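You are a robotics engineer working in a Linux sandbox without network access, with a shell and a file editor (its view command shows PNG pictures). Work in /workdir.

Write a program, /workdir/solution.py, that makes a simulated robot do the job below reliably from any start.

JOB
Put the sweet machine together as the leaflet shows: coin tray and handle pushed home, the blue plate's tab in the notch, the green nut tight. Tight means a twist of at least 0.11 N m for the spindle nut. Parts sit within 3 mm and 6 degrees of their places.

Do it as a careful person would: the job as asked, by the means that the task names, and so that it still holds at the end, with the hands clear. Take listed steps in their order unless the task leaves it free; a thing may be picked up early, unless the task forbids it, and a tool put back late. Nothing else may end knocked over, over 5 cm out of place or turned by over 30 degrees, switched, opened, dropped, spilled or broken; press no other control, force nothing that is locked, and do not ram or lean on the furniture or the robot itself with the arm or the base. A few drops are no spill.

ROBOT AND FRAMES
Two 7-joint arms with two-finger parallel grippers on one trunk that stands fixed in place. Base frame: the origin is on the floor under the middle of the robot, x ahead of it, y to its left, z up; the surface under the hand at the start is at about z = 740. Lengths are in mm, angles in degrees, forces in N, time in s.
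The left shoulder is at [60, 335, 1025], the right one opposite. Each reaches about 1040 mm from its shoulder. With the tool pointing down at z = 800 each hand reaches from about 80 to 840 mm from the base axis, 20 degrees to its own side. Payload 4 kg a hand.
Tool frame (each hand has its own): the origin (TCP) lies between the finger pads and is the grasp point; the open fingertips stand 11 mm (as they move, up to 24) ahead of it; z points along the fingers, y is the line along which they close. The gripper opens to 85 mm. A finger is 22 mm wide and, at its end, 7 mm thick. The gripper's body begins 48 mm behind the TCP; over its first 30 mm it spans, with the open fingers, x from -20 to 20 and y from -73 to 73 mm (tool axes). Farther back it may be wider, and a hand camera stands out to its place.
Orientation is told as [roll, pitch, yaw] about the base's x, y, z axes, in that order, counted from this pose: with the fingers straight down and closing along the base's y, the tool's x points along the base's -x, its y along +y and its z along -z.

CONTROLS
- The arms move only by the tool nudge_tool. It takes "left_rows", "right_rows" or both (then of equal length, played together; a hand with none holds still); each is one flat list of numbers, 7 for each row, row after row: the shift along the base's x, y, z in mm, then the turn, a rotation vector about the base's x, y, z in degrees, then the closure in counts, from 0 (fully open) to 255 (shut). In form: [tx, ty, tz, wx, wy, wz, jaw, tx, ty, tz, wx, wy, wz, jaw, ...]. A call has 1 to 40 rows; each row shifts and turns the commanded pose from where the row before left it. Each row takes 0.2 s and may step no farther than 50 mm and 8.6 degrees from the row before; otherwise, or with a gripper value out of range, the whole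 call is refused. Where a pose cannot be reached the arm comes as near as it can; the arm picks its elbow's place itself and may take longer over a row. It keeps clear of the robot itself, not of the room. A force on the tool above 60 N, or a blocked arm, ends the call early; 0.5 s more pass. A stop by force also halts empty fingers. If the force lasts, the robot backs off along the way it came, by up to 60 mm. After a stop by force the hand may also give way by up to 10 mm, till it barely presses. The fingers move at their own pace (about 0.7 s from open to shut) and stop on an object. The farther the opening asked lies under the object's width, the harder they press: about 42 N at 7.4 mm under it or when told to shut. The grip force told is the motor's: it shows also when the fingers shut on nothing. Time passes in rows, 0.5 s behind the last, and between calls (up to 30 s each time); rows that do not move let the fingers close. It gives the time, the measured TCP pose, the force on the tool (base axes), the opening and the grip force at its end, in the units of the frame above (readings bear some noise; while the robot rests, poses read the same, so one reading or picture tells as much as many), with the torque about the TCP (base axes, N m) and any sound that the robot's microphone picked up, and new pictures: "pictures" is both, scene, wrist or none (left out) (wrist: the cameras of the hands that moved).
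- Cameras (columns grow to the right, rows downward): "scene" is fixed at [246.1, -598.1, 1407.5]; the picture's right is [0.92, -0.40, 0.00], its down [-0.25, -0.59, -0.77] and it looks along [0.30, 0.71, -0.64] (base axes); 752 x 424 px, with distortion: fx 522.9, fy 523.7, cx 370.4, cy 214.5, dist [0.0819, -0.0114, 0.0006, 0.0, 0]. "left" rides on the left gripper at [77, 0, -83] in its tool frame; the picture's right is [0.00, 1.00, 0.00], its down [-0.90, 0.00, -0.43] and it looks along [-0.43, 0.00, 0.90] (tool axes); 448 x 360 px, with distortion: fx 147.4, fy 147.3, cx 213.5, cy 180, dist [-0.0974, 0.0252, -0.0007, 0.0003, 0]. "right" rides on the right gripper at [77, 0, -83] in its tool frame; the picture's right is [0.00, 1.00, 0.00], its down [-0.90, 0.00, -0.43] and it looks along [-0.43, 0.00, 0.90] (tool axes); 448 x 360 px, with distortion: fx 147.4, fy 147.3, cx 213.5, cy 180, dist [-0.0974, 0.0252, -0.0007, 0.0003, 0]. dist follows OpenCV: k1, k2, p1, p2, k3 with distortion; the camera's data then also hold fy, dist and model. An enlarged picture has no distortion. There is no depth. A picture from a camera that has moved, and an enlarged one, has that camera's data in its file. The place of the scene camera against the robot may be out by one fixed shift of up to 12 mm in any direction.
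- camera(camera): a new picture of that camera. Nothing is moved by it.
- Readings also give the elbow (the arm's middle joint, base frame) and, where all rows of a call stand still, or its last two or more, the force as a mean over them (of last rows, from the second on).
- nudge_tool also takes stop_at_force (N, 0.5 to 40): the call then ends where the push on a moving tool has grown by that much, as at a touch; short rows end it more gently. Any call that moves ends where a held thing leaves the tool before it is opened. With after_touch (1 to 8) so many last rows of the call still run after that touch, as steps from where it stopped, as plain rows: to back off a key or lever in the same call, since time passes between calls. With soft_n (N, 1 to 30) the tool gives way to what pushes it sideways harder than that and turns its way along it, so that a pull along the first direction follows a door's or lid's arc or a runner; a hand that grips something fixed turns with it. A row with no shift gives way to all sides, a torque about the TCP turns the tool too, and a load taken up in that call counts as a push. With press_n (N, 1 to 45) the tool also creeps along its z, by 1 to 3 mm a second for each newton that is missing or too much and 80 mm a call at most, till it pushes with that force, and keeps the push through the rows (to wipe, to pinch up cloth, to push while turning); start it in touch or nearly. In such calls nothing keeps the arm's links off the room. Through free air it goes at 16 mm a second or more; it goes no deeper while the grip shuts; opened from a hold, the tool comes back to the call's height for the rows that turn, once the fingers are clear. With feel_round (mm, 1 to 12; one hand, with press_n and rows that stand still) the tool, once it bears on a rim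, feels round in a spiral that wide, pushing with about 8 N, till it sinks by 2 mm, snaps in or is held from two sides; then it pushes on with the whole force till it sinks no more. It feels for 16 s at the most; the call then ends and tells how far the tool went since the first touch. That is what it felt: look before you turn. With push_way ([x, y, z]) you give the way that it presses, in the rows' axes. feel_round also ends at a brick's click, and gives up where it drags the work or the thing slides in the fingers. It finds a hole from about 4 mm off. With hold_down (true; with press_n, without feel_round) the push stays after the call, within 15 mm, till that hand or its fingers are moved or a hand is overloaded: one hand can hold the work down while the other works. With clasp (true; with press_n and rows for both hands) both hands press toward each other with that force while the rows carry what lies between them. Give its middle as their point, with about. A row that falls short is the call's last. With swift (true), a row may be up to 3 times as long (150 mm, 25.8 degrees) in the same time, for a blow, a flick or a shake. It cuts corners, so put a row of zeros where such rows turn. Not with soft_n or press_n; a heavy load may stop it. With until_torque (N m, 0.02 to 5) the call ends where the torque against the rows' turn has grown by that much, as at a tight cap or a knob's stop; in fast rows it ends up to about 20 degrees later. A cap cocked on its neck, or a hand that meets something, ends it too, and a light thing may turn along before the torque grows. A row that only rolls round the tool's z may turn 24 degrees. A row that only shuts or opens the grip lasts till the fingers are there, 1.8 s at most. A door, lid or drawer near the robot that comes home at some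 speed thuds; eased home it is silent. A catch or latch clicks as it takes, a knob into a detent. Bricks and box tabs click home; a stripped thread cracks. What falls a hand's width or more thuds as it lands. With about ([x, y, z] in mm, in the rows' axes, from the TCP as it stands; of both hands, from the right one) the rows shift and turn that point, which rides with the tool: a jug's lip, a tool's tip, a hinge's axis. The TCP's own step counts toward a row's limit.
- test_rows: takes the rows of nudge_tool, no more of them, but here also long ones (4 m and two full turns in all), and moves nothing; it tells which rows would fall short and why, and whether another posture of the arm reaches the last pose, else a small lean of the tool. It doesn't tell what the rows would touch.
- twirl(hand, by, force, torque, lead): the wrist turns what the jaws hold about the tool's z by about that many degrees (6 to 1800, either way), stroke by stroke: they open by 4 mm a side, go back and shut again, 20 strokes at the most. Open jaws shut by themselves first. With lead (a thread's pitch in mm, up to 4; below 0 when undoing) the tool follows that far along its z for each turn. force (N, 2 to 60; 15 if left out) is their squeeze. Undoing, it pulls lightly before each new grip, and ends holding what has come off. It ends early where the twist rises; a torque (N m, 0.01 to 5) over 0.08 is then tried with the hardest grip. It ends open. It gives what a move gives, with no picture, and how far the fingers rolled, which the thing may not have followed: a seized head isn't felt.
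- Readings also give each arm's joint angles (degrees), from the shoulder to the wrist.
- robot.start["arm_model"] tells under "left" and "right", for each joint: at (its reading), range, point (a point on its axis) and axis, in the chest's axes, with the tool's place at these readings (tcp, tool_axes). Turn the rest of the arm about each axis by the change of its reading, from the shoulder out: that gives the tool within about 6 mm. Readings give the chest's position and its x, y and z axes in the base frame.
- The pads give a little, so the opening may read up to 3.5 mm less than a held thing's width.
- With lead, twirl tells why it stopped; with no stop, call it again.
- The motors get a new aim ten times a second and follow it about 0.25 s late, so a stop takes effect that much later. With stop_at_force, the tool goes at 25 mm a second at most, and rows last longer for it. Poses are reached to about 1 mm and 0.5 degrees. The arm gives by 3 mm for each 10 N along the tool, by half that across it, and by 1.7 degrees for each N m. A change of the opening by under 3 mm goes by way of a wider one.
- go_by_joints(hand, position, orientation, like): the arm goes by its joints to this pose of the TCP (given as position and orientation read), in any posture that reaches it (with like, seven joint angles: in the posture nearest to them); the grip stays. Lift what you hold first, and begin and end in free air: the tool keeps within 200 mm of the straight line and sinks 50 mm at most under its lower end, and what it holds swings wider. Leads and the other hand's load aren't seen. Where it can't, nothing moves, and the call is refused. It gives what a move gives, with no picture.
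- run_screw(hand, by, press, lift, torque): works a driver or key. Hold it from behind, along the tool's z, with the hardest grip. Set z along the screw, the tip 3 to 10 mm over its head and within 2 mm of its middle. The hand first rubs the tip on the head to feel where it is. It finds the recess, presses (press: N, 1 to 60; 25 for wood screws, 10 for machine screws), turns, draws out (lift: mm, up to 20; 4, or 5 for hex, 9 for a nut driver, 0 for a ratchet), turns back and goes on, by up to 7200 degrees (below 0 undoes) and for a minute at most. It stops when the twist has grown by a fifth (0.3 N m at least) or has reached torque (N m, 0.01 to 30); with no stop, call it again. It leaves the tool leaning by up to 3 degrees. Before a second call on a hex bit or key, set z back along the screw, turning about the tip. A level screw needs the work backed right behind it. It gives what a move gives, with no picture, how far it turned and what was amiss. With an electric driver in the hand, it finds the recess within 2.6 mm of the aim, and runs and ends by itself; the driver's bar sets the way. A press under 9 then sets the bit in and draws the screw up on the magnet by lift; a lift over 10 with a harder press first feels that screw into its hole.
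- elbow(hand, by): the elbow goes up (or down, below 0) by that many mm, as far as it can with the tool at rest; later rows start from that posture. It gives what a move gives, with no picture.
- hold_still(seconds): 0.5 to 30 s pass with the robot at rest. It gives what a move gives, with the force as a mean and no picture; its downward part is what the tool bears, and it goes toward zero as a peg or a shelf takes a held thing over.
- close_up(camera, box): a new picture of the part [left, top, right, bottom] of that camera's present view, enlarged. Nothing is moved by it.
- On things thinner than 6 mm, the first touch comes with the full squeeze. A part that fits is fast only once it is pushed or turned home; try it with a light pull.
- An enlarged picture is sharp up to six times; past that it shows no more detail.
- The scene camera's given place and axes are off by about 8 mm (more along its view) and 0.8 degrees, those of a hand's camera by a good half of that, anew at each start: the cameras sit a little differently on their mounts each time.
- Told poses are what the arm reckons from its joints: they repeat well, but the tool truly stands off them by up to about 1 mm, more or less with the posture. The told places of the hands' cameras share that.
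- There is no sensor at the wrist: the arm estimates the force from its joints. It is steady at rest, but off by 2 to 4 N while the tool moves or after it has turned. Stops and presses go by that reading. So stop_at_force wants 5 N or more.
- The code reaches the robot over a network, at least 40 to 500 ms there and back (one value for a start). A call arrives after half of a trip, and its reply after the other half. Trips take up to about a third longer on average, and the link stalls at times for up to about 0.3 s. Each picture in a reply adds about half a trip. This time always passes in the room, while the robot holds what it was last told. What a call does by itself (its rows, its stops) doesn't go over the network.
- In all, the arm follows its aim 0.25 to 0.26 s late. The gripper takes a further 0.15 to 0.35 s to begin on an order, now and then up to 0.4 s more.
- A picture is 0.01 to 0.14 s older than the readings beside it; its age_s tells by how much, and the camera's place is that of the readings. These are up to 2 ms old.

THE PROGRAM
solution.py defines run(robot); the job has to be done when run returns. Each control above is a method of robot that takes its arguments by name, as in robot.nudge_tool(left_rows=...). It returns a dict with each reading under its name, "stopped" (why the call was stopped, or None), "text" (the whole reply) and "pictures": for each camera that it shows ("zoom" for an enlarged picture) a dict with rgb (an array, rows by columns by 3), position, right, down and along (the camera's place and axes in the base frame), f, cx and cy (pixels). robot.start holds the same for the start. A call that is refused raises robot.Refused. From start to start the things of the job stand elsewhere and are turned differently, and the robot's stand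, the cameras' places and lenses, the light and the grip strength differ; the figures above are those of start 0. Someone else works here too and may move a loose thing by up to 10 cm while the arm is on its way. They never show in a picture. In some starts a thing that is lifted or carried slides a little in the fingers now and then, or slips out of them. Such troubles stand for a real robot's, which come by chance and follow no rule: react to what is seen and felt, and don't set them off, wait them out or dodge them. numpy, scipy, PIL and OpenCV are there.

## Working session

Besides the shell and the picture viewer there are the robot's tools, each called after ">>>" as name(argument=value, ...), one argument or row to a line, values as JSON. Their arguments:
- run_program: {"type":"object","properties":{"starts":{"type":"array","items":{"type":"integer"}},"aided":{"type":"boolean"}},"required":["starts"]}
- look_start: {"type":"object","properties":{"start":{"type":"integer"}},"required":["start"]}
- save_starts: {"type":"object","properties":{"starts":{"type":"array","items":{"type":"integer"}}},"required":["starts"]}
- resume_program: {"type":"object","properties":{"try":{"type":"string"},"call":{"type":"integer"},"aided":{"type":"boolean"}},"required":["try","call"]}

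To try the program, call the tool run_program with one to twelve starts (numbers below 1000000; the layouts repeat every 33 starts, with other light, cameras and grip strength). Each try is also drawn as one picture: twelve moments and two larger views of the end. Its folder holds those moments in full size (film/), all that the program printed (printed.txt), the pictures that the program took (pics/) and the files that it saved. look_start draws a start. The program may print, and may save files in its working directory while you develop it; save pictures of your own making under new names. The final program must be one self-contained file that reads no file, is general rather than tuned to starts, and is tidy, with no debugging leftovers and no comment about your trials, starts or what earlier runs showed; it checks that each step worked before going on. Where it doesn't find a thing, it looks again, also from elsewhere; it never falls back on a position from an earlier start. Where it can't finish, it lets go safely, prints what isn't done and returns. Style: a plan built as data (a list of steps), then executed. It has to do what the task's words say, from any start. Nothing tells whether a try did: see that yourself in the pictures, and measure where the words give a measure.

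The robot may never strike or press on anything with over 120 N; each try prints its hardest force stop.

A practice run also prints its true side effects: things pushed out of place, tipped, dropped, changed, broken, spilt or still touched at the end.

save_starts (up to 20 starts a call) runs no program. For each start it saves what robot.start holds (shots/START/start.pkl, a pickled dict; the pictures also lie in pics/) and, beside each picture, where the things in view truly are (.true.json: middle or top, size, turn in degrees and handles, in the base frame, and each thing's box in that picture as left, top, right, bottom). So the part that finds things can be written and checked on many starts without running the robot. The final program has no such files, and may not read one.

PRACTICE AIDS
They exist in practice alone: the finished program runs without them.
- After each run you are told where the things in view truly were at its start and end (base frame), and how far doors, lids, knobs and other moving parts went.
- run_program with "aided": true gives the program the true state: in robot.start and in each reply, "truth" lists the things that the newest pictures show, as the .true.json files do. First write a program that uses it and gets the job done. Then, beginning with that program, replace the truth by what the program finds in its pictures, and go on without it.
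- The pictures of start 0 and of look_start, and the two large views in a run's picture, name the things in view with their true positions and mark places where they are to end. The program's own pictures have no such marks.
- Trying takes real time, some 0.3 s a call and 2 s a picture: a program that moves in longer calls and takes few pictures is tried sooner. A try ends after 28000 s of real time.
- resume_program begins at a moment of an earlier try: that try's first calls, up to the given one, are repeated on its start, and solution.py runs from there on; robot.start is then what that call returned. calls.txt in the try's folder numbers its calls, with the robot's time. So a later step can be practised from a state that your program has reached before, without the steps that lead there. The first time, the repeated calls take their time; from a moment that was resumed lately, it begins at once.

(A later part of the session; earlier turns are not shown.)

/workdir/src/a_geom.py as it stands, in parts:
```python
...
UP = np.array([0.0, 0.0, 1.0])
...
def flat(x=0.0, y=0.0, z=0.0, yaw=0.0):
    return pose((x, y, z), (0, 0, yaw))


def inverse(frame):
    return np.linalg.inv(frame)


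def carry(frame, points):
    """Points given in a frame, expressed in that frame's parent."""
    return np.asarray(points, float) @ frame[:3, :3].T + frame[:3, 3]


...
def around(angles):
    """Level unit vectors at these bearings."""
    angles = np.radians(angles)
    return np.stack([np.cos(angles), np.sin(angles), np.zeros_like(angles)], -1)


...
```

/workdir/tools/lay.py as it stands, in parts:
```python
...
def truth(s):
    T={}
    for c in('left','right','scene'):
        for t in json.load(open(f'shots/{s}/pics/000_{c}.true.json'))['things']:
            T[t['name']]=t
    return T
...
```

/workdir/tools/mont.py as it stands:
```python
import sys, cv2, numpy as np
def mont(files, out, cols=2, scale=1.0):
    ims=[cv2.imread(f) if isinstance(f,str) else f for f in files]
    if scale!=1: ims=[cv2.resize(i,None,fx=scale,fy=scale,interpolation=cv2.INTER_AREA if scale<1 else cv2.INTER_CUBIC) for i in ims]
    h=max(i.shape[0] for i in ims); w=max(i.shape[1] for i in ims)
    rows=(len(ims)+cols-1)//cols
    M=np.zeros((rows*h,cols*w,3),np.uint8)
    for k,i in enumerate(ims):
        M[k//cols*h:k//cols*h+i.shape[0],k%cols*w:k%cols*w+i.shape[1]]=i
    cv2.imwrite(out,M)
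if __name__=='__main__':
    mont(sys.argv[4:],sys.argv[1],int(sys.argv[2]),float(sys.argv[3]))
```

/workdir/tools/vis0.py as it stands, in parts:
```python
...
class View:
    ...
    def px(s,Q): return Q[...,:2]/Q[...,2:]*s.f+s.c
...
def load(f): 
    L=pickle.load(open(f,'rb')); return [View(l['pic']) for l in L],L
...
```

```bash
cd /workdir && cat tools/vis0.py tools/m2.py exp/lib0.py exp/e16.py
```

```text
import sys,pickle; sys.path[:0]=['/workdir/src','/workdir/tools']
from a_geom import *
from mont import mont
class View:
    def __init__(s,p):
        s.rgb=p['rgb']; s.im=cv2.GaussianBlur(p['rgb'].astype(np.float32),(0,0),0.8); s.f=p['f']; s.c=np.array([p['cx'],p['cy']])+OFF
        s.T=np.eye(4); A=np.array([p['right'],p['down'],p['along']]).T; s.T[:3,:3]=Rotation.from_matrix(A).as_matrix(); s.T[:3,3]=p['position']
    def px(s,Q): return Q[...,:2]/Q[...,2:]*s.f+s.c
OFF=-0.5
def match(v,T,P,Tn,reach):
    uv=v.px(carry(T,P)); t=unit(v.px(carry(T,P+.1*Tn))-uv); n=t[:,::-1]*[1,-1]
    r=int(np.ceil(reach))+2; k=np.arange(-r,r+1)
    prof=0
    for o in(-1.5,0,1.5):
        g=(uv[:,None]+k[None,:,None]*n[:,None]+o*t[:,None]).astype(np.float32)
        prof=prof+cv2.remap(v.im,g[...,0],g[...,1],cv2.INTER_LINEAR,borderMode=cv2.BORDER_REPLICATE)/3
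    G=length(prof[:,2:]-prof[:,:-2])/2
    a,b,c=G[:,:-2],G[:,1:-1],G[:,2:]
    pk=(b>a)&(b>=c)&(b>2.5)&(b>0.3*cv2.dilate(G,np.ones((1,9)))[:,1:-1])
    H,W=v.im.shape[:2]; pk&=((uv>3)&(uv<[W-4,H-4])).all(1)[:,None]
    off=k[2:-2]+0.5*(a-c)/np.minimum(a-2*b+c,-1e-6)
    sc=np.where(pk,b/(b+10)*np.exp(-.5*(off/(.7*reach))**2),0); j=sc.argmax(1); i=np.arange(len(P))
    ok=sc[i,j]>0
    return uv+n*np.where(ok,off[i,j],0)[:,None],n,np.where(ok,b[i,j]/(b[i,j]+6),0)
def all_edges(solids,eye,pitch,opaque):
    points, along, outward = joined(solid.edges(eye, pitch) for solid in solids)
    if opaque is None: return points
    outward = 0.2 * unit(outward)
    quarters = np.array([outward, -outward, np.cross(along, outward), np.cross(outward, along)])
    inside = distance_to(solids, points + quarters) < 0
    outside = points - np.sum(quarters * inside[..., None], 0)
    keep = (inside.sum(0) == 1) & (length(np.cross(unit(eye - points), along)) > 0.25)
    if opaque: keep[keep] = ~hidden_by(solids, outside[keep], eye)
    return points,along,keep
def bundle(views,build,x0,sig,reaches,opaque=True,pitch=1.317):
    # build(x)->list of (solids,T cam<-obj)
    x=np.array(x0,float); x0=x.copy(); sig=np.array(sig,float)
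    for reach in reaches:
        B=build(x); M=[]
        for v,(S,T) in zip(views,B):
            P,Tn,seen=all_edges(S,inverse(T)[:3,3],pitch,opaque); sc=v.f/np.mean(carry(T,P)[:,2])
            rp=max(1.5,reach*sc)
            uv,n,w=match(v,T,P[seen],Tn[seen],rp); M.append((seen,uv,n,w,rp))
        def res(x):
            out=[]
            for v,(S,T),(seen,uv,n,w,rp) in zip(views,build(x),M):
                P=all_edges(S,inverse(T)[:3,3],pitch,None)[seen]; out.append(np.sum((v.px(carry(T,P))-uv)*n,1))
            return np.concatenate(out)
        r0=res(x); J=np.zeros((len(r0),len(x)))
        for i in range(len(x)):
            if sig[i]<1e-3: continue
            for e in(1e-3,-1e-3):
                d=np.zeros(len(x)); d[i]=e
                try: J[:,i]=(res(x+d)-r0)/e; break
                except IndexError: pass
        w0=np.concatenate([m[3] for m in M]); rp=np.concatenate([np.full(len(m[3]),m[4]) for m in M]); dx=np.zeros(len(x))
        for it in range(8):
            r=r0+J@dx; w=w0/(1+(r/(rp*(.6 if it<3 else .3)))**2)**2
            dx=-np.linalg.solve(J.T@(J*w[:,None])+np.diag(1/sig**2),J.T@(w*r0)+(x-x0)/sig**2)
        x=x+dx
    r=r0+J@dx; print('n',len(r),'inl',np.mean((np.abs(r)<.7)&(w0>0)).round(3),'med',np.median(np.abs(r[w0>0])).round(3))
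    return x
def draw(v,S,T,k=2,opaque=True):
    im=cv2.resize(v.rgb[...,::-1],None,fx=k,fy=k,interpolation=cv2.INTER_CUBIC)
    P,_=visible_edges(S,inverse(T)[:3,3],1.5,opaque)
    for u in (v.px(carry(T,P))+.5)*k-.5: cv2.circle(im,(int(u[0]*16),int(u[1]*16)),12,(0,255,0),-1,cv2.LINE_AA,4)
    return im
def load(f): 
    L=pickle.load(open(f,'rb')); return [View(l['pic']) for l in L],L
np.set_printoptions(precision=2,suppress=True,linewidth=200)
def ortho(v,O,ax,rng,res=6,D=np.eye(4),gam=.7):
    a=np.arange(rng[0],rng[1],1/res); b=np.arange(rng[3],rng[2],-1/res)
    P=np.array(ax[0])+a[None,:,None]*np.array(ax[1])+b[:,None,None]*np.array(ax[2])
    g=v.px(carry(inverse(v.T@D)@O,P)).astype(np.float32)
    im=cv2.remap(v.rgb[...,::-1],g[...,0],g[...,1],cv2.INTER_CUBIC); im=(255*(im/255.)**gam).astype(np.uint8)
    for t in range(int(np.ceil(rng[0]/10))*10,rng[1],10):
        if res>3 or t%20==0: cv2.putText(im,str(t),(int((t-rng[0])*res)-8,12),0,.35,(0,255,0))
        for u in range(int(np.ceil(rng[2]/10))*10,rng[3],10):
            cv2.circle(im,(int((t-rng[0])*res),int((rng[3]-u)*res)),1,(0,255,0)); cv2.putText(im,str(u),(0,int((rng[3]-u)*res)+4),0,.35,(0,255,0))
    return im
X,Y,Z=np.eye(3)
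def toolpose(r,h):
    T=np.eye(4); T[:3,:3]=Rotation.from_euler('xyz',r[h+'_orientation'],degrees=True).as_matrix()@np.diag([-1.,1,-1]); T[:3,3]=r[h+'_position']; return T
from vis0 import *
V,L=load('runs/004_start0/log.pkl'); V3,L3=load('runs/003_start0/log.pkl')
D=pose([.6,1.39,-8.67],[.11,.15,.12])
def gear(R,t,Rt,w0,w1,rh,H,rb): return [Disc(R,0,t,[bore(rb)]),Disc(rh,t,H,[bore(rb)])]+[Block(carry(flat(yaw=a),[(24,-w0,0),(Rt,-w1,0),(Rt,w1,0),(24,w0,0)]),0,t) for a in range(0,360,15)]
def plate(R,t,y0,tw,ty,rd,rh,H,rb):
    a=np.degrees(np.arcsin(y0/R)); return [Block(R*around(np.linspace(a,180-a,21)),0,t),bar(tw,40,ty,0,t),Disc(rd,0,t,[bore(rb)]),Disc(rh,t,H,[bore(rb)])]
def nut(R,z0,H,rb): return [Block(R*around(np.arange(8)*45.),z0,H,[bore(rb)])]
V7,L7=load('runs/007_start0/log.pkl')
def handle(w,y0,y1,sw,h,h1): return [bar(w,y0,y1,h1-.5,h1),bar(sw,-1,14,0,h)]
def tray(w,y0,y1,z0,h,wall,pw,py0,py1,ph,kw,ky,k0,k1): return [bar(w,y0,y1,z0,h,[bar(w-wall,y0+wall,y1-wall,3,30)],1.2),bar(pw,py0,py1,0,ph,fillet=.8),bar(kw,ky,py0,k0,k1,fillet=1.5)]
def lid(R,z0,z1,rk,k0,k1,rp): return [Disc(R,z0,z1,fillet=1.5),Disc(rk,k0,k1,fillet=2.5),Disc(rp,0,z0)]
def globe(R,r,h): return [Disc(R,0,h,[bore(r)])]
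def base(w,z0,h,R,hs,Ro,Ri,hr,nw,rs,H,pw,pt,p0,p1,sw,sy,sz,f0,f1,f2,f3,f4):
    return [bar(w,-w,w,z0,h,fillet=1),Disc(R,h,hs,[bore(Ri)]),Disc(Ro,hs,hr,[bore(Ri),bar(nw,45,56,hs-1,hr+1)]),Disc(rs,h,H,fillet=1.5),bar(pw,pt,-w,p0,p1),bar(sw,sy,-w,sz-sw,sz+sw,fillet=.8),box(f0,f1,f2,-w,f3,f4)]
jobs=dict(gear=(gear,V[7:11],[385,124,740,-126+4],[25.3,8,27.5,2.5,1,11,18,5]),
plate=(plate,V[23:27],[*carry(flat(510,-204,740,-109),[0,-18.5,0]),-109],[47,3,10,7.5,53,16,11,15,5]),
nut=(nut,V[19:23],[427,-208,740,-76],[15,3,16,4]),
handle=(handle,V[11:15]+[V3[10]],[452,34,740,-26],[20.8,-12.8,-2.2,8,16,14.8]),
tray=(tray,V[15:19]+[V3[11]],[410,-74,740,-112],[29.3,-30,50,1.5,20.8,2.3,34,-33.4,-30.5,26,5,-50,1,20]),
lid=(lid,V[27:30]+[V3[15]],[636,-172,740,0],[61,8,13,12,29,43,55]),
base=(base,V[30:38]+[V3[i] for i in(1,3,5,6,8)],[617.15,-18.4,740,-97.66],[62,2.5,75,61,107,54,49.3,119,10,4.3,145,30,-64,33,73,4,-80,53,36,55,-64.5,37,62]),globe=(globe,V[42:44],[656,162,740,0],[59,56,100]))
ims=[]
for n in sys.argv[1:]:
    f,vs,p,d=jobs[n]; k=4+len(d)
    def build(x):
        O=flat(*x[:4]); S=f(*x[4:k])
        return [(S,inverse(pose(x[k+3*i:k+3+3*i])@v.T@D)@O) for i,v in enumerate(vs)]
    x=bundle(vs,build,p+d+[0]*3*len(vs),[2,2,1e-4,3]+[.3 if n!='globe' else .05]*len(d)+[.03 if n!='globe' else 5]*3*len(vs),[1,1,.7,.5,.3] if n!='globe' else [6,5,4,3,2,1.5,1,1,.5,.5],n!='globe')
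    print(n,x[:4],dict(zip(f.__code__.co_varnames,x[4:k].round(2).tolist()))); print(x[k:].reshape(-1,3).T)
    ims+=[draw(v,*b,opaque=n!='globe') for v,b in zip(vs,build(x))][-(2 if n!='base' else 4):]
mont(ims,'tmp/a.png',3,.65)
import numpy as np, pickle, time, os
from scipy.spatial.transform import Rotation as Rot
R0=np.diag([-1.,1,-1])
def rpy(r,p,y): return Rot.from_euler('xyz',[r,p,y],degrees=True).as_matrix()@R0
def rz(a): return Rot.from_euler('z',a,degrees=True).as_matrix()
class Bot:
    def __init__(s,robot):
        s.r=robot; s.last=robot.start; s.jaw={h:int(np.clip(round((85-s.last[h+'_finger_gap'])*3),0,255)) if s.last[h+'_gripper_force']<5 else 255 for h in('left','right')}; s.log=[]
    def pose(s,h): return np.array(s.last[h+'_position'],float), rpy(*s.last[h+'_orientation'])
    def show(s,h,tag=''):
        L=s.last
        print(tag,'t',L['t'],L[h+'_position'],L[h+'_orientation'],'F',L[h+'_ft_force'],'T',L[h+'_ft_torque'],'gap',L[h+'_finger_gap'],L[h+'_gripper_force'],'stop',(L['stopped'] or '')[:110],[ (k,L[k]) for k in L if not k.startswith(('stopped','left_','right_','chest','right joints','left joints')) and k not in('text','pictures','truth','t','stopped','arm_model')])
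    def rows(s,h,rows,**kw):
        s.last=s.r.nudge_tool(**{h+'_rows':[float(x) for r in rows for x in r]},**kw); return s.last
    def go(s,h,p=None,R=None,jaw=None,step=40,astep=8,still=0,**kw):
        p0,Rn=s.pose(h)
        p=p0 if p is None else np.array(p,float); R=Rn if R is None else R
        if jaw is not None: s.jaw[h]=jaw
        w=Rot.from_matrix(R@Rn.T).as_rotvec(degrees=True); d=p-p0
        n=int(max(1,np.ceil(np.linalg.norm(d)/step),np.ceil(np.linalg.norm(w)/astep)))
        rows=[[*(d/n),*(w/n),s.jaw[h]]]*n+[[0]*6+[s.jaw[h]]]*still
        for i in range(0,len(rows),40):
            s.rows(h,rows[i:i+40],**kw)
            if s.last['stopped']: break
        return s.last
    def by(s,h,d,n=1,w=(0,0,0),still=0,**kw):
        return s.rows(h,[[*(np.array(d,float)/n),*(np.array(w,float)/n),s.jaw[h]]]*n+[[0]*6+[s.jaw[h]]]*still,**kw)
    def grip(s,h,j,n=1):
        s.jaw[h]=j; return s.rows(h,[[0]*6+[j]]*n)
    def cam(s,h,tag=''):
        r=s.r.camera(camera=h); p=r['pictures'][h]; s.keep(h,p,tag); return p
    def keep(s,h,p,tag):
        s.log.append(dict(hand=h,tag=tag,pic=p,read={k:v for k,v in s.last.items() if k not in('pictures','text')}))
    def zoom(s,h,P,rad,tag=''):
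        c=s.r.start['pictures'].get(h) if 'pictures' in s.r.start and h in s.r.start['pictures'] else None
        if c is None:
            if not hasattr(s,'cams'): s.cams={}
            if h not in s.cams: s.cams[h]=s.r.camera(camera=h)['pictures'][h]
            c=s.cams[h]
        if h=='scene':
            C=np.array(c['position']); A=np.array([c['right'],c['down'],c['along']])
        else:
            p,R=s.pose(h); C=p+R@[77.4,0,-83.4]; A=np.array([[0,1,0],[-.9026,0,-.4305],[-.4305,0,.9026]])@R.T
        q=A@(np.array(P)-C); x,y=q[:2]/q[2]; r2=x*x+y*y; k=c['dist']; g=1+k[0]*r2+k[1]*r2*r2
        u,v=c['f']*x*g+c['cx'],c['f']*y*g+c['cy']; H,W=c['rgb'].shape[:2]
        b=max(rad*c['f']/q[2],H/12); a=b*W/H
        u=np.clip(u,a,W-a); v=np.clip(v,b,H-b)
        r=s.r.close_up(camera=h,box=[float(u-a),float(v-b),float(u+a),float(v+b)])
        s.keep(h,r['pictures']['zoom'],tag); return r['pictures']['zoom']
    def save(s): pickle.dump(s.log,open('log.pkl','wb'))
def ht(head,tilt=0):
    # camera stands out toward head; fingers lean toward head by tilt
    return rz(head)@Rot.from_euler('y',-tilt,degrees=True).as_matrix()@np.diag([1.,-1,-1])
def head_of(R): return np.degrees(np.arctan2(R[0,1],-R[1,1]))
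def tilt_of(R): return np.degrees(np.arcsin(R[2,0]))
def goh(b,h,p,head,tilt=0,**kw):
    p0,Rn=b.pose(h); p=np.array(p,float)
    if not hasattr(b,'head'): b.head={}
    h0=head_of(Rn); ref=b.head.get(h,(1 if h=='right' else -1)*(20+b.last[h+'_joint angles'][6]+0.5*b.last[h+'_joint angles'][4])); h0=ref+(h0-ref+180)%360-180; t0=tilt_of(Rn)
    n=int(max(1,np.ceil(np.linalg.norm(p-p0)/40),np.ceil(np.hypot(head-h0,tilt-t0)/7.5)))
    rows=[];Rp=Rn
    for i in range(1,n+1):
        R=ht(h0+(head-h0)*i/n,t0+(tilt-t0)*i/n); rows.append([*((p-p0)/n),*Rot.from_matrix(R@Rp.T).as_rotvec(degrees=True),b.jaw[h]]); Rp=R
    rows+=[[0]*6+[b.jaw[h]]]*4
    for i in range(0,len(rows),40): b.rows(h,rows[i:i+40],**kw)
    b.head[h]=head
def fine(b,h,p,R=None,n=2):
    for i in range(n): b.go(h,p,R,still=2)
def at(o,yaw,q): return np.array([o[0],o[1],740.])+rz(yaw)@np.array(q,float)
def tr(b,*names):
    for t in b.r.camera(camera='scene')['truth']:
        if t['name'].split()[-1] in names and 'brass' not in t['name']: print('   TRUE',t['name'],t['centre'],t['yaw'],t['tilt'],t['foot_top_z'])
names=['sweet machine base','coin tray','wing handle','drive gear','pocket wheel','cover plate','spindle nut','sweet machine globe','sweet machine lid']
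def run(robot):
    b=Bot(robot); t0=time.time()
    print(b.last['left_joint angles'],b.last['right_joint angles'])
    goh(b,'left',[330,430,1090],0); b.show('left')
    for h,s in (('right',-1),('left',1)):
        goh(b,h,[480,30+150*s,1070],0,8); b.show(h); print(b.last[h+'_joint angles'])
        r=robot.close_up(camera=h,box=[68,0,358,233]); b.keep(h,r['pictures']['zoom'],'wide'); T={t['name']:t for t in robot.camera(camera=h)['truth']}; b.log[-1]['truth']=T
        for n in names:
            if n in T and (T[n]['centre'][1]-30)*s>-30: b.zoom(h,T[n]['centre'],max(T[n]['size'])*.6+15,n)
        t1=time.time(); r=robot.test_rows(**{h+'_rows':[0,0,-200,0,0,0,0]+[0,0,0,0,0,-40*s,0]*3+[100,0,0,0,0,0,0]}); print(time.time()-t1,{k:v for k,v in r.items() if k not in('truth','text')})
        t1=time.time(); r=robot.test_rows(**{h+'_rows':[0,0,-200,0,0,0,0]+[0,0,0,0,0,60*s,0]*4+[400,0,0,0,0,0,0]}); print(time.time()-t1,{k:v for k,v in r.items() if k not in('truth','text')})
        if s<0: goh(b,h,[330,430*s,1090],0)
    b.save(); print(time.time()-t0)
```

```bash
cd /workdir && cat tools/mont.py tools/lay.py && python3 - <<'E'
import sys,pickle; sys.path[:0]=['tools','src']
from vis0 import *
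ims=[]
for s in (1,2,5,6,8,13,15,17):
    L=pickle.load(open(f'runs/023_start{s}/log.pkl','rb'))
    ims+=[l['pic']['rgb'][...,::-1] for l in L if l['tag']=='wide'][::-1]
mont(ims,'tmp/a.png',4,1)
E
```

```text
import sys, cv2, numpy as np
def mont(files, out, cols=2, scale=1.0):
    ims=[cv2.imread(f) if isinstance(f,str) else f for f in files]
    if scale!=1: ims=[cv2.resize(i,None,fx=scale,fy=scale,interpolation=cv2.INTER_AREA if scale<1 else cv2.INTER_CUBIC) for i in ims]
    h=max(i.shape[0] for i in ims); w=max(i.shape[1] for i in ims)
    rows=(len(ims)+cols-1)//cols
    M=np.zeros((rows*h,cols*w,3),np.uint8)
    for k,i in enumerate(ims):
        M[k//cols*h:k//cols*h+i.shape[0],k%cols*w:k%cols*w+i.shape[1]]=i
    cv2.imwrite(out,M)
if __name__=='__main__':
    mont(sys.argv[4:],sys.argv[1],int(sys.argv[2]),float(sys.argv[3]))
import json,glob,pickle,numpy as np
names=['sweet machine base','coin tray','wing handle','drive gear','pocket wheel','cover plate','spindle nut','sweet machine globe','sweet machine lid']
def truth(s):
    T={}
    for c in('left','right','scene'):
        for t in json.load(open(f'shots/{s}/pics/000_{c}.true.json'))['things']:
            T[t['name']]=t
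    return T
if __name__=='__main__':
  for s in range(20):
    T=truth(s)
    print(s,' | '.join('%s %d,%d %d'%(n.split()[-1],*T[n]['centre'][:2],T[n]['yaw']) for n in names), T[names[0]]['foot_top_z'])
  for s in range(20):
    T=truth(s)
    st=pickle.load(open(f'shots/{s}/start.pkl','rb'))
    print(s,st['left_position'],st['right_position'],st['chest position'],[ (k,v['position'],v['f'],v['rgb'].shape) for k,v in st['pictures'].items() if k=='scene'], st['pictures']['left']['f'], {tuple(T[n]['size']) for n in names}=={tuple(truth(0)[n]['size']) for n in names})
```

View /workdir/tmp/a.png

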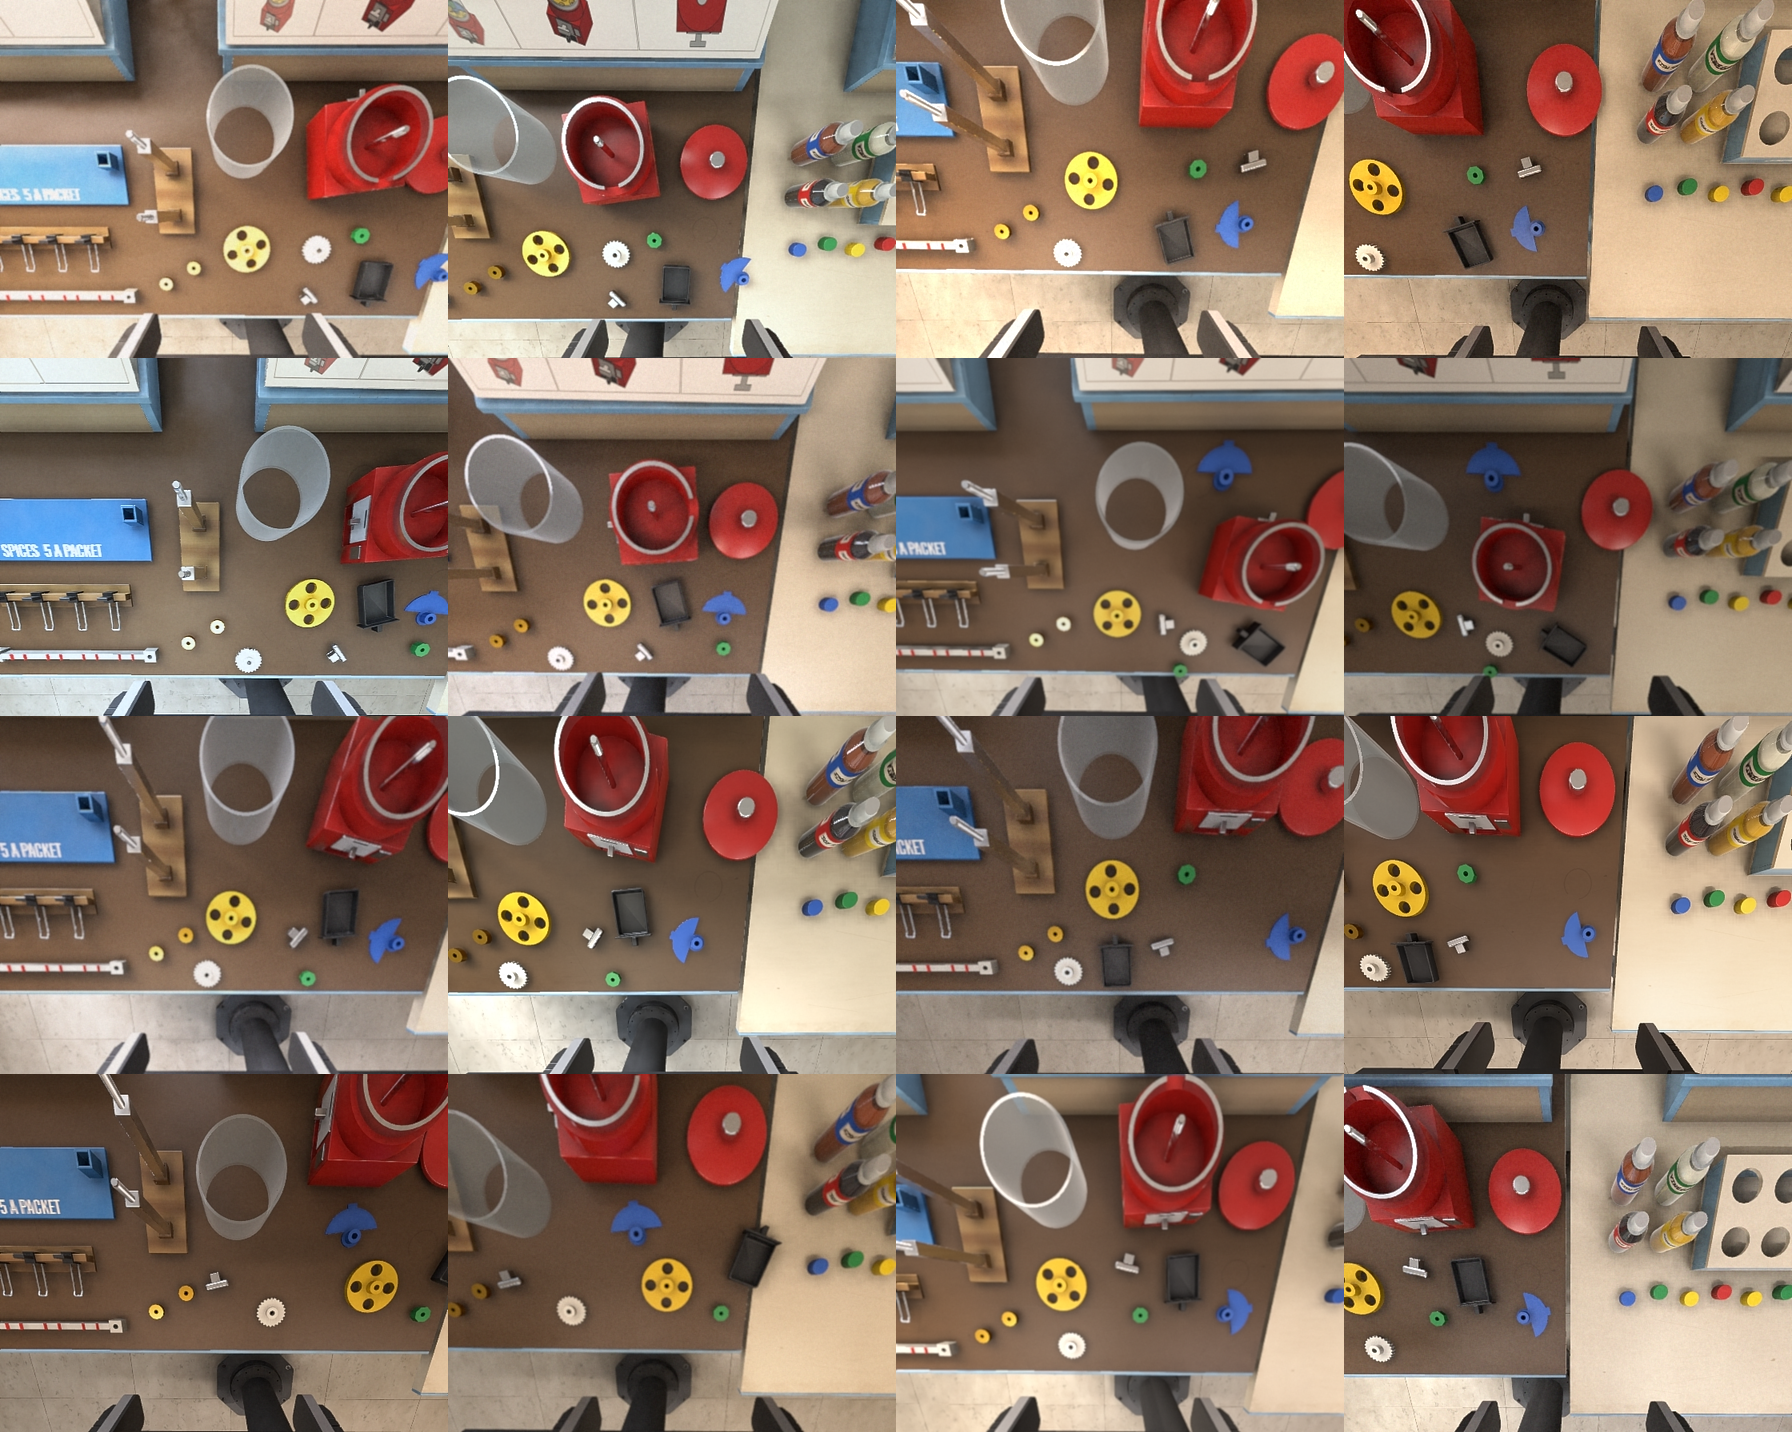

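```bash
cd /workdir && python3 - <<'E'
import sys,pickle; sys.path[:0]=['tools','src']
from vis0 import *
ims=[]
for s in (1,6,13,15):
    L=pickle.load(open(f'runs/023_start{s}/log.pkl','rb'))
    d={l['tag']:l['pic']['rgb'][...,::-1] for l in L if l['tag']!='wide'}
    ims+=[d[k] for k in sorted(d)]
    print(len(d),[ (round(l['pic']['f']),l['pic']['cx'],l['pic']['cy']) for l in L if l['tag']=='wide'])
mont(ims,'tmp/a.png',9,.45)
E
cat runs/023_start1/printed.txt | head -20; ls runs/023_start1; python3 tools/lay.py | head -20
```

```text
9 [(206, 225.0, 276.9), (206, 225.0, 276.9)]
9 [(206, 225.0, 276.9), (206, 225.0, 276.9)]
9 [(206, 225.0, 276.9), (206, 225.0, 276.9)]
9 [(206, 225.0, 276.9), (206, 225.0, 276.9)]
[2.7, 10.7, -22.6, 83.6, 4.1, 86.5, 154.9] [-3.4, 18.1, -40.4, 81.2, 11.6, 85.0, 143.5]
 t 6.4 [329.8, 430.2, 1090.4] [0.0, 0.0, -180.0] F [1.4, -0.1, 0.5] T [0.36, 0.1, 0.59] gap 85.1 0.1 stop  []
 t 12.8 [480.7, -119.9, 1070.3] [0.2, 8.3, -179.9] F [-3.9, 3.8, 2.6] T [-0.81, -0.57, -0.17] gap 85.1 0.0 stop  []
[24.5, 17.0, -6.5, 82.4, 6.5, 73.7, -31.9]
0.20630431175231934 {'stopped': None, 'every row is in reach': '', 'pictures': {}}
0.8628065586090088 {'stopped': None, 'right hand would fall short': 'row 5, 6 (row 5: joint 6, 7 at its end (1 is at the shoulder); short by 1.0 mm and 29.0 degrees; no clear posture reaches the last pose from here)', 'pictures': {}}
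 t 20.5 [480.1, 180.0, 1070.1] [-0.1, 7.9, -179.9] F [-0.3, -0.8, -0.1] T [0.28, -0.2, 0.55] gap 85.1 0.0 stop  []
[8.7, 14.3, -16.9, 86.7, 7.9, 72.6, -26.8]
0.20541095733642578 {'stopped': None, 'every row is in reach': '', 'pictures': {}}
1.3462097644805908 {'stopped': None, 'left hand would fall short': 'row 5, 6 (row 5: joint 6, 7 at its end (1 is at the shoulder); short by 1.0 mm and 17.0 degrees; no clear posture reaches the last pose from here)', 'pictures': {}}
24.77822208404541
calls.txt
film
film.png
log.pkl
pics
printed.txt
solution.py
0 base 608,-18 -98 | tray 410,-74 -112 | handle 452,34 -26 | gear 385,124 -126 | wheel 512,133 -75 | plate 510,-204 -109 | nut 427,-208 -76 | globe 656,162 -91 | lid 636,-172 -178 [740.0, 885.0]
1 base 648,-26 98 | tray 398,-127 -93 | handle 368,5 43 | gear 472,-3 -165 | wheel 472,141 110 | plate 427,-257 -33 | nut 501,-84 152 | globe 665,152 -94 | lid 641,-196 -90 [740.0, 885.0]
2 base 749,89 90 | tray 492,77 108 | handle 626,-48 -74 | gear 457,289 114 | wheel 590,236 -99 | plate 515,-40 10 | nut 611,47 -60 | globe 767,262 -93 | lid 735,-114 -176 [740.0, 885.0]
3 base 680,-71 -97 | tray 415,-207 92 | handle 500,-116 106 | gear 441,32 -1 | wheel 543,87 -83 | plate 536,-218 -122 | nut 430,-283 54 | globe 697,104 -76 | lid 694,-242 -96 [740.0, 885.0]
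4 base 747,25 -113 | tray 485,-69 34 | handle 584,-15 113 | gear 529,57 5 | wheel 589,194 -93 | plate 571,-208 136 | nut 600,-91 -94 | globe 733,216 -88 | lid 725,-138 -90 [740.0, 885.0]
5 base 622,-80 -176 | tray 475,-112 -75 | handle 372,-50 39 | gear 357,134 -136 | wheel 480,18 -177 | plate 471,-223 -95 | nut 387,-224 56 | globe 653,108 -77 | lid 629,-241 -83 [740.0, 885.0]
6 base 556,-40 81 | tray 395,-100 145 | handle 435,91 -171 | gear 393,30 -90 | wheel 454,191 -41 | plate 706,11 -92 | nut 331,54 -177 | globe 636,158 -61 | lid 639,-200 -2 [740.0, 885.0]
7 base 675,-70 -90 | tray 460,-16 -171 | handle 572,-177 -87 | gear 407,112 -3 | wheel 520,109 -95 | plate 554,-274 75 | nut 503,-142 -74 | globe 700,101 27 | lid 693,-247 -92 [740.0, 885.0]
8 base 725,-40 -103 | tray 565,-43 -85 | handle 535,36 -38 | gear 457,211 -119 | wheel 566,163 -12 | plate 525,-149 -18 | nut 449,3 -92 | globe 748,148 -22 | lid 722,-233 53 [740.0, 885.0]
9 base 621,95 -94 | tray 478,26 -23 | handle 468,127 56 | gear 344,298 46 | wheel 493,251 -55 | plate 496,-97 92 | nut 377,51 79 | globe 665,243 88 | lid 648,-80 -139 [740.0, 885.0]
10 base 666,38 -92 | tray 424,-175 -104 | handle 536,10 -107 | gear 494,85 76 | wheel 509,219 2 | plate 573,-104 18 | nut 467,-32 -27 | globe 710,196 -75 | lid 727,-129 -86 [740.0, 885.0]
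11 base 655,-2 -87 | tray 486,-69 155 | handle 359,-65 -71 | gear 376,99 -113 | wheel 491,69 -80 | plate 497,-228 -104 | nut 355,-137 -42 | globe 670,151 5 | lid 637,-159 74 [740.0, 885.0]
12 base 691,-126 -118 | tray 503,-63 78 | handle 429,25 -103 | gear 417,133 -75 | wheel 533,72 40 | plate 467,-199 -92 | nut 541,-160 -41 | globe 689,80 -89 | lid 694,-303 85 [740.0, 885.0]
13 base 750,24 -92 | tray 482,186 93 | handle 509,96 108 | gear 462,283 39 | wheel 610,193 -86 | plate 526,-140 16 | nut 634,63 -52 | globe 750,192 -103 | lid 753,-134 -77 [740.0, 885.0]
14 base 691,79 -75 | tray 438,15 -88 | handle 553,112 -148 | gear 375,190 158 | wheel 503,255 16 | plate 533,-97 -111 | nut 424,-70 -173 | globe 651,245 -104 | lid 695,-84 -98 [740.0, 885.0]
15 base 773,-17 179 | tray 599,-259 71 | handle 557,194 -77 | gear 498,85 -4 | wheel 547,-103 -92 | plate 652,-48 -84 | nut 497,-208 -19 | globe 687,156 103 | lid 767,-197 -87 [740.0, 885.0]
16 base 711,26 -102 | tray 574,-10 5 | handle 550,79 180 | gear 447,67 -35 | wheel 573,210 105 | plate 566,-161 -11 | nut 449,-113 -88 | globe 743,208 -92 | lid 748,-137 -89 [740.0, 885.0]
17 base 704,117 -86 | tray 553,65 -85 | handle 588,167 -103 | gear 429,282 33 | wheel 549,294 -39 | plate 500,-45 -167 | nut 494,142 -63 | globe 706,298 -100 | lid 705,-43 -86 [740.0, 885.0]
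18 base 642,-35 -116 | tray 467,-62 -176 | handle 461,46 51 | gear 388,49 -8 | wheel 503,144 173 | plate 451,-231 63 | nut 379,-35 -85 | globe 631,134 -89 | lid 591,-229 88 [740.0, 885.0]
19 base 659,116 84 | tray 499,88 -59 | handle 529,192 163 | gear 408,247 -139 | wheel 554,318 -90 | plate 530,-54 145 | nut 428,-54 66 | globe 720,311 -5 | lid 674,-31 -88 [740.0, 885.0]
```

View /workdir/tmp/a.png

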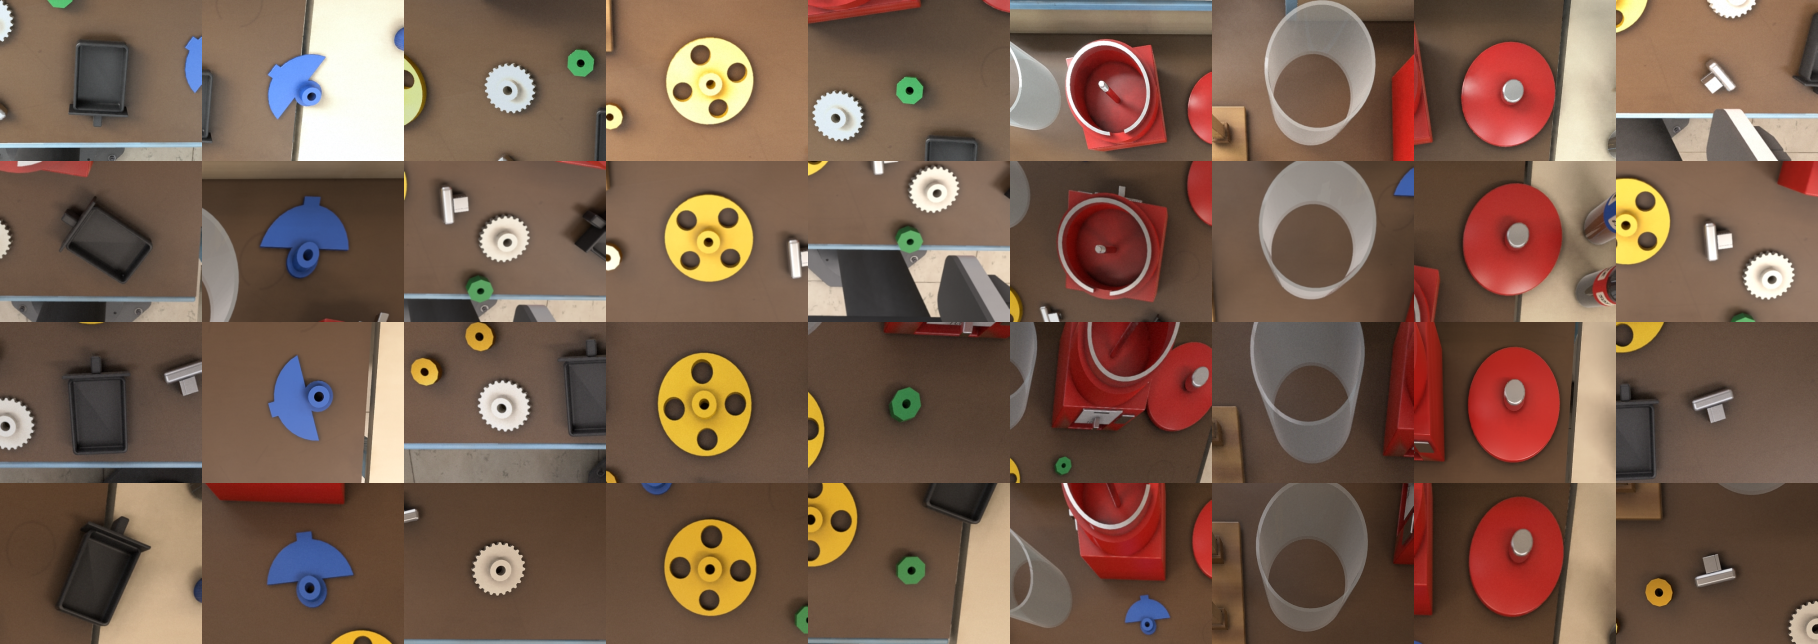

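```bash
cd /workdir && cat exp/e14.py exp/e15.py | head -80; python3 - <<'E'
import sys,pickle; sys.path[:0]=['tools','src']
from vis0 import *
import lay
pts={'sweet machine base':[(58,58-0,75),(-58,58,75),(58,-50,75),(-58,-50,75),(20,0,75),(0,30,75)],'coin tray':[(x,y,10) for x in(-15,0,15) for y in(-10,10,30)],'wing handle':[(x,-7,16) for x in(-15,-7,0,7,15)]+[(0,5,16),(0,9,16)],'drive gear':18*around(np.arange(8)*45.)+8*UP,'pocket wheel':16*around(np.arange(8)*45.)+10*UP,'cover plate':[(x,8,3) for x in(-20,-10,0,10,20)],'spindle nut':9*around(np.arange(8)*45.)+16*UP,'sweet machine globe':57*around(np.arange(8)*45.)+50*UP,'sweet machine lid':40*around(np.arange(8)*45.)+15*UP}
out={k:[] for k in pts}; out['table']=[]; out['beige']=[]
for s in range(20):
    st=pickle.load(open(f'shots/{s}/start.pkl','rb')); T=lay.truth(s)
    pics=[]
    import os
    if os.path.exists(f'runs/023_start{s}'):
        pics=[l['pic'] for l in pickle.load(open(f'runs/023_start{s}/log.pkl','rb')) if l['tag']=='wide']
    for p in pics:
        v=View(p); lg=np.log(v.im+8)
        def samp(P):
            u=v.px(carry(inverse(v.T),P)); ok=((u>0)&(u<[447,357])).all(1); u=u[ok].round().astype(int); return lg[u[:,1],u[:,0]]
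        G=np.array([(x,y,740) for x in range(400,650,10) for y in range(-200,200,10)]); g=samp(G); tb=np.median(g,0)
        f=lambda r:np.stack([r[...,1],r[...,0]-r[...,1],r[...,2]-r[...,1]],-1)
        out['table'].append(f(tb))
        for k in pts:
            t=T[k]; a=samp(carry(flat(*t['centre'][:2],740,t['yaw']),pts[k]))
            if len(a)>3 and abs(t['centre'][1]-v.T[1,3])<230: out[k].append(np.median(f(a-tb),0))
for k,v in out.items():
    if v: print(k,len(v),'min',np.min(v,0),'med',np.median(v,0),'max',np.max(v,0))
E
```

```text
def run(robot):
    b=Bot(robot); t0=time.time()
    h='right'
    B=(617.15,-18.4); by=-97.66
    y=[t for t in robot.camera(camera='scene')['truth'] if t['name']=='spindle nut'][0]['yaw']; hd=(y+22.5)%45
    print(y,hd)
    def m(tag):
        T=np.array([robot.hold_still(seconds=.5)[h+'_ft_torque'][2] for i in range(3)]); print(tag,round(head_of(b.pose(h)[1]),1),b.last[h+'_finger_gap'],b.last[h+'_joint angles'][6],T,T.mean().round(2),b.last['stopped'],b.last.get('sound'))
    goh(b,h,[*B,897],hd); m('open'); b.grip(h,255); m('shut')
    for i in range(8): b.by(h,[0,0,0],w=[0,0,.5]); m('undo')
    b.by(h,[0,0,0],w=[0,0,30],n=6); m('undone'); tr(b,'nut')
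    b.by(h,[0,0,0],w=[0,0,-20],n=6); m('do')
    for i in range(30):
        b.by(h,[0,0,0],w=[0,0,-1]); m('do')
        if abs(b.last[h+'_ft_torque'][2])>.5: break
    tr(b,'nut','base','plate')
    b.by(h,[0,0,0],w=[0,0,30],n=6); m('undone')
    b.by(h,[0,0,0],w=[0,0,-40],n=40,until_torque=.35); m('until');  tr(b,'nut','base','plate')
    b.by(h,[0,0,0],w=[0,0,60],n=6); m('undone')
    b.by(h,[0,0,0],w=[0,0,-160],n=40,until_torque=.35); m('until');  tr(b,'nut','base','plate')
    b.by(h,[0,0,0],w=[0,0,100],n=6); m('undone')
    b.by(h,[0,0,0],w=[0,0,-180],n=15,until_torque=.35); m('until');  tr(b,'nut','base','plate')
def run(robot):
    b=Bot(robot); t0=time.time()
    h='right'
    b.go('left',[350,420,1100])
    def base():
        t=[t for t in robot.camera(camera='scene')['truth'] if t['name']=='sweet machine base'][0]; p=np.array(t['centre'])+rz(t['yaw'])@[0,9,0]; print('   BASE',p.round(1).tolist(),t['yaw'],t['tilt']); return p[:2]
    B=np.array((617.15,-18.4)); b.jaw[h]=160
    goh(b,h,at(B,0,[-15,-55,190]),0,20); fine(b,h,at(B,0,[-4,-55,106]),ht(0,20)); b.grip(h,255); b.show(h,'grip'); base(); b.zoom('scene',[*B,860],90); b.zoom(h,[*B,860],90)
    b.by(h,[-25,0,0],n=8); b.show(h,'drag'); base()
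    b.by(h,[0,0,3],n=2); b.by(h,[-25,0,0],n=8); b.show(h,'drag lifted'); B=base()
    b.by(h,[40,0,0],n=8); b.show(h,'back lifted'); b.by(h,[-3,0,-3],n=2)
    b.grip(h,160); B=base(); b.by(h,[0,0,50],n=3)
    goh(b,h,at(B,0,[0,-55,190]),0,0); fine(b,h,at(B,0,[0,-55,106]),ht(0,0)); b.grip(h,255); b.show(h,'grip'); base()
    for i in range(3):
        b.by(h,[0,0,0],w=[0,0,-30],n=8,about=[*(B-b.pose(h)[0][:2]),0]); b.show(h,'turn'); base()
    b.zoom('scene',[*B,860],90)
    b.by(h,[-25,0,0],n=8); b.show(h,'radial drag'); base()
    b.by(h,[0,0,3],n=2)
    b.by(h,[-20,0,0],n=8); b.show(h,'radial lifted'); base()
    b.by(h,[45,0,0],n=8); b.show(h,'away lifted'); base()
    for i in range(3):
        b.by(h,[0,0,0],w=[0,0,30],n=8,about=[*(B-b.pose(h)[0][:2]),0]); b.show(h,'turn lifted'); base()
    b.by(h,[0,0,3],n=2)
    for i in range(3):
        b.by(h,[0,0,0],w=[0,0,-50],n=10,about=[*(B-b.pose(h)[0][:2]),0]); b.show(h,'turn lifted more'); base()
sweet machine base 14 min [-0.94  0.07  0.07] med [-0.57  0.75  0.13] max [-0.33  1.14  0.2 ]
coin tray 11 min [-0.52 -0.27  0.14] med [-0.28 -0.16  0.17] max [-0.06 -0.12  0.23]
wing handle 13 min [ 0.35 -0.32  0.1 ] med [ 0.64 -0.16  0.19] max [ 1.18 -0.09  0.25]
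drive gear 11 min [ 0.84 -0.32  0.1 ] med [ 0.93 -0.24  0.16] max [ 0.97 -0.15  0.25]
pocket wheel 9 min [ 0.6  -0.3  -0.96] med [ 0.73 -0.1  -0.73] max [ 0.83  0.06 -0.23]
cover plate 12 min [-0.08 -0.71  0.63] med [ 0.22 -0.57  0.7 ] max [ 0.32 -0.41  0.79]
spindle nut 12 min [ 0.09 -0.9  -0.34] med [ 0.44 -0.8  -0.24] max [ 0.67 -0.63 -0.17]
sweet machine globe 9 min [ 0.26 -0.29  0.11] med [ 0.35 -0.17  0.19] max [ 0.51 -0.12  0.21]
sweet machine lid 9 min [-0.59  0.83  0.07] med [-0.53  0.96  0.12] max [-0.33  1.03  0.16]
table 16 min [ 4.09  0.17 -0.28] med [ 4.54  0.24 -0.22] max [ 4.7   0.34 -0.15]
```

```bash
cd /workdir && grep -l until runs/0*/printed.txt | while read f; do echo $f; grep -A3 until $f | cut -c1-200; done; cat exp/e12.py | head -60; cat exp/e13.py | head -50
```

```text
runs/020_start0/printed.txt
until -1.1 28.1 -30.1 [0.13 0.13 0.15] 0.14 stopped in row 31 (right hand): the torque grew by the amount asked; the commanded pose is now the measured one None
   TRUE sweet machine base [608.0, -18.0, 813.0] -98.0 0 [740.0, 885.0]
   TRUE cover plate [636.0, -21.0, 862.0] -99.0 2 [853.0, 871.0]
   TRUE spindle nut [617.0, -19.0, 878.0] -68.0 0 [870.0, 886.0]
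--
until -1.6 28.1 -30.5 [-0.01  0.01  0.02] 0.01 stopped in row 17 (right hand): the torque grew by the amount asked; the commanded pose is now the measured one None
   TRUE sweet machine base [608.0, -17.0, 813.0] -99.0 0 [740.0, 885.0]
   TRUE cover plate [635.0, -22.0, 862.0] -101.0 2 [853.0, 871.0]
   TRUE spindle nut [617.0, -19.0, 878.0] -67.0 0 [870.0, 886.0]
--
until -4.5 28.3 -49.1 [0.18 0.25 0.28] 0.24 stopped in row 10 (right hand): the torque grew by the amount asked; the commanded pose is now the measured one None
   TRUE sweet machine base [608.0, -17.0, 813.0] -99.0 0 [740.0, 886.0]
   TRUE cover plate [635.0, -22.0, 862.0] -101.0 2 [853.0, 871.0]
   TRUE spindle nut [617.0, -19.0, 878.0] -69.0 0 [870.0, 886.0]
def run(robot):
    b=Bot(robot); t0=time.time()
    h='right'
    p=b.pose(h)[0]
    b.zoom(h,p-[0,0,20],55); b.zoom('scene',p-[0,0,15],45); tr(b,'plate')
    b.by(h,[0,0,10],n=3); b.show(h); b.zoom(h,p-[0,0,10],55); b.zoom('scene',p-[0,0,15],45); tr(b,'plate')
    b.go(h,[p[0],p[1],950]); b.show(h); tr(b,'plate'); b.zoom('scene',p+[0,0,80],145); b.zoom(h,p,100)
def run(robot):
    b=Bot(robot); t0=time.time()
    h='right'
    B=(617.15,-18.4); by=-97.66
    def rel(z=0): return 'rel '+str((rz(-by)@(b.pose(h)[0]-at(B,by,[0,0,z]))).round(1).tolist())
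    fine(b,h,[*B,897],ht(-112.5)); goh(b,h,[*B,897],22.5); b.grip(h,255); b.show(h)
    b.by(h,[0,0,0],w=[0,0,90],n=6,still=2); b.show(h,'undo')
    b.by(h,[0,0,0],w=[0,0,-45],n=6,still=2); b.show(h,'do')
    for i in range(16):
        b.by(h,[0,0,0],w=[0,0,-6],n=2,still=2); b.show(h,'turn')
        if abs(b.last[h+'_ft_torque'][2])>.45: break
    tr(b,'nut','base','plate')
    b.grip(h,100,2); b.show(h,'open'); b.by(h,[0,0,60],n=3); goh(b,h,[450,-300,1000],0)
    h='left'; G=np.array([656,162.]); head=-60
    off=rz(head)@[0,57.5,0]; b.jaw[h]=150
    goh(b,h,np.array([*G,930])+off,head); b.zoom(h,[*G,820],80); fine(b,h,np.array([*G,840])+off,ht(head)); b.grip(h,255); b.show(h,'globe'); tr(b,'globe'); b.zoom(h,[*G,820],80)
    b.by(h,[0,0,10],n=3); b.by(h,[0,0,145],n=8,still=2); b.show(h);  tr(b,'globe'); b.zoom(h,[*G,970],80)
    b.go(h,np.array([*B,995])+off,step=20,still=3); fine(b,h,np.array([*B,965])+off,ht(head)); b.show(h); tr(b,'globe'); b.zoom(h,[*B,940],90); b.zoom(h,[*B,860],80)
    b.by(h,[0,0,-22],n=8,stop_at_force=10); b.show(h); tr(b,'globe'); b.grip(h,170); b.by(h,[0,0,70],n=3,still=2); tr(b,'globe');  b.zoom(h,[*B,920],90); goh(b,h,[400,330,1050],head)
    h='right'; L=(635.8,-171.9); b.jaw[h]=120
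    goh(b,h,[*L,930],-30); b.zoom(h,[*L,760],90); fine(b,h,[*L,790],ht(-30)); b.grip(h,255); b.show(h,'lid'); b.by(h,[0,0,10],n=3); b.by(h,[0,0,210],n=10,still=2)
    b.go(h,[*B,1010],step=20,still=3); fine(b,h,[*B,1002],ht(-30)); b.show(h); tr(b,'lid'); b.zoom(h,[*B,950],90)
    b.by(h,[0,0,-17],n=8,stop_at_force=10); b.show(h); tr(b,'lid','globe'); b.grip(h,120); b.by(h,[0,0,60],n=3,still=2); tr(b,'lid','globe');b.zoom(h,[*B,950],90); b.zoom('scene',[*B,880],130)
    b.save(); print(time.time()-t0)
```

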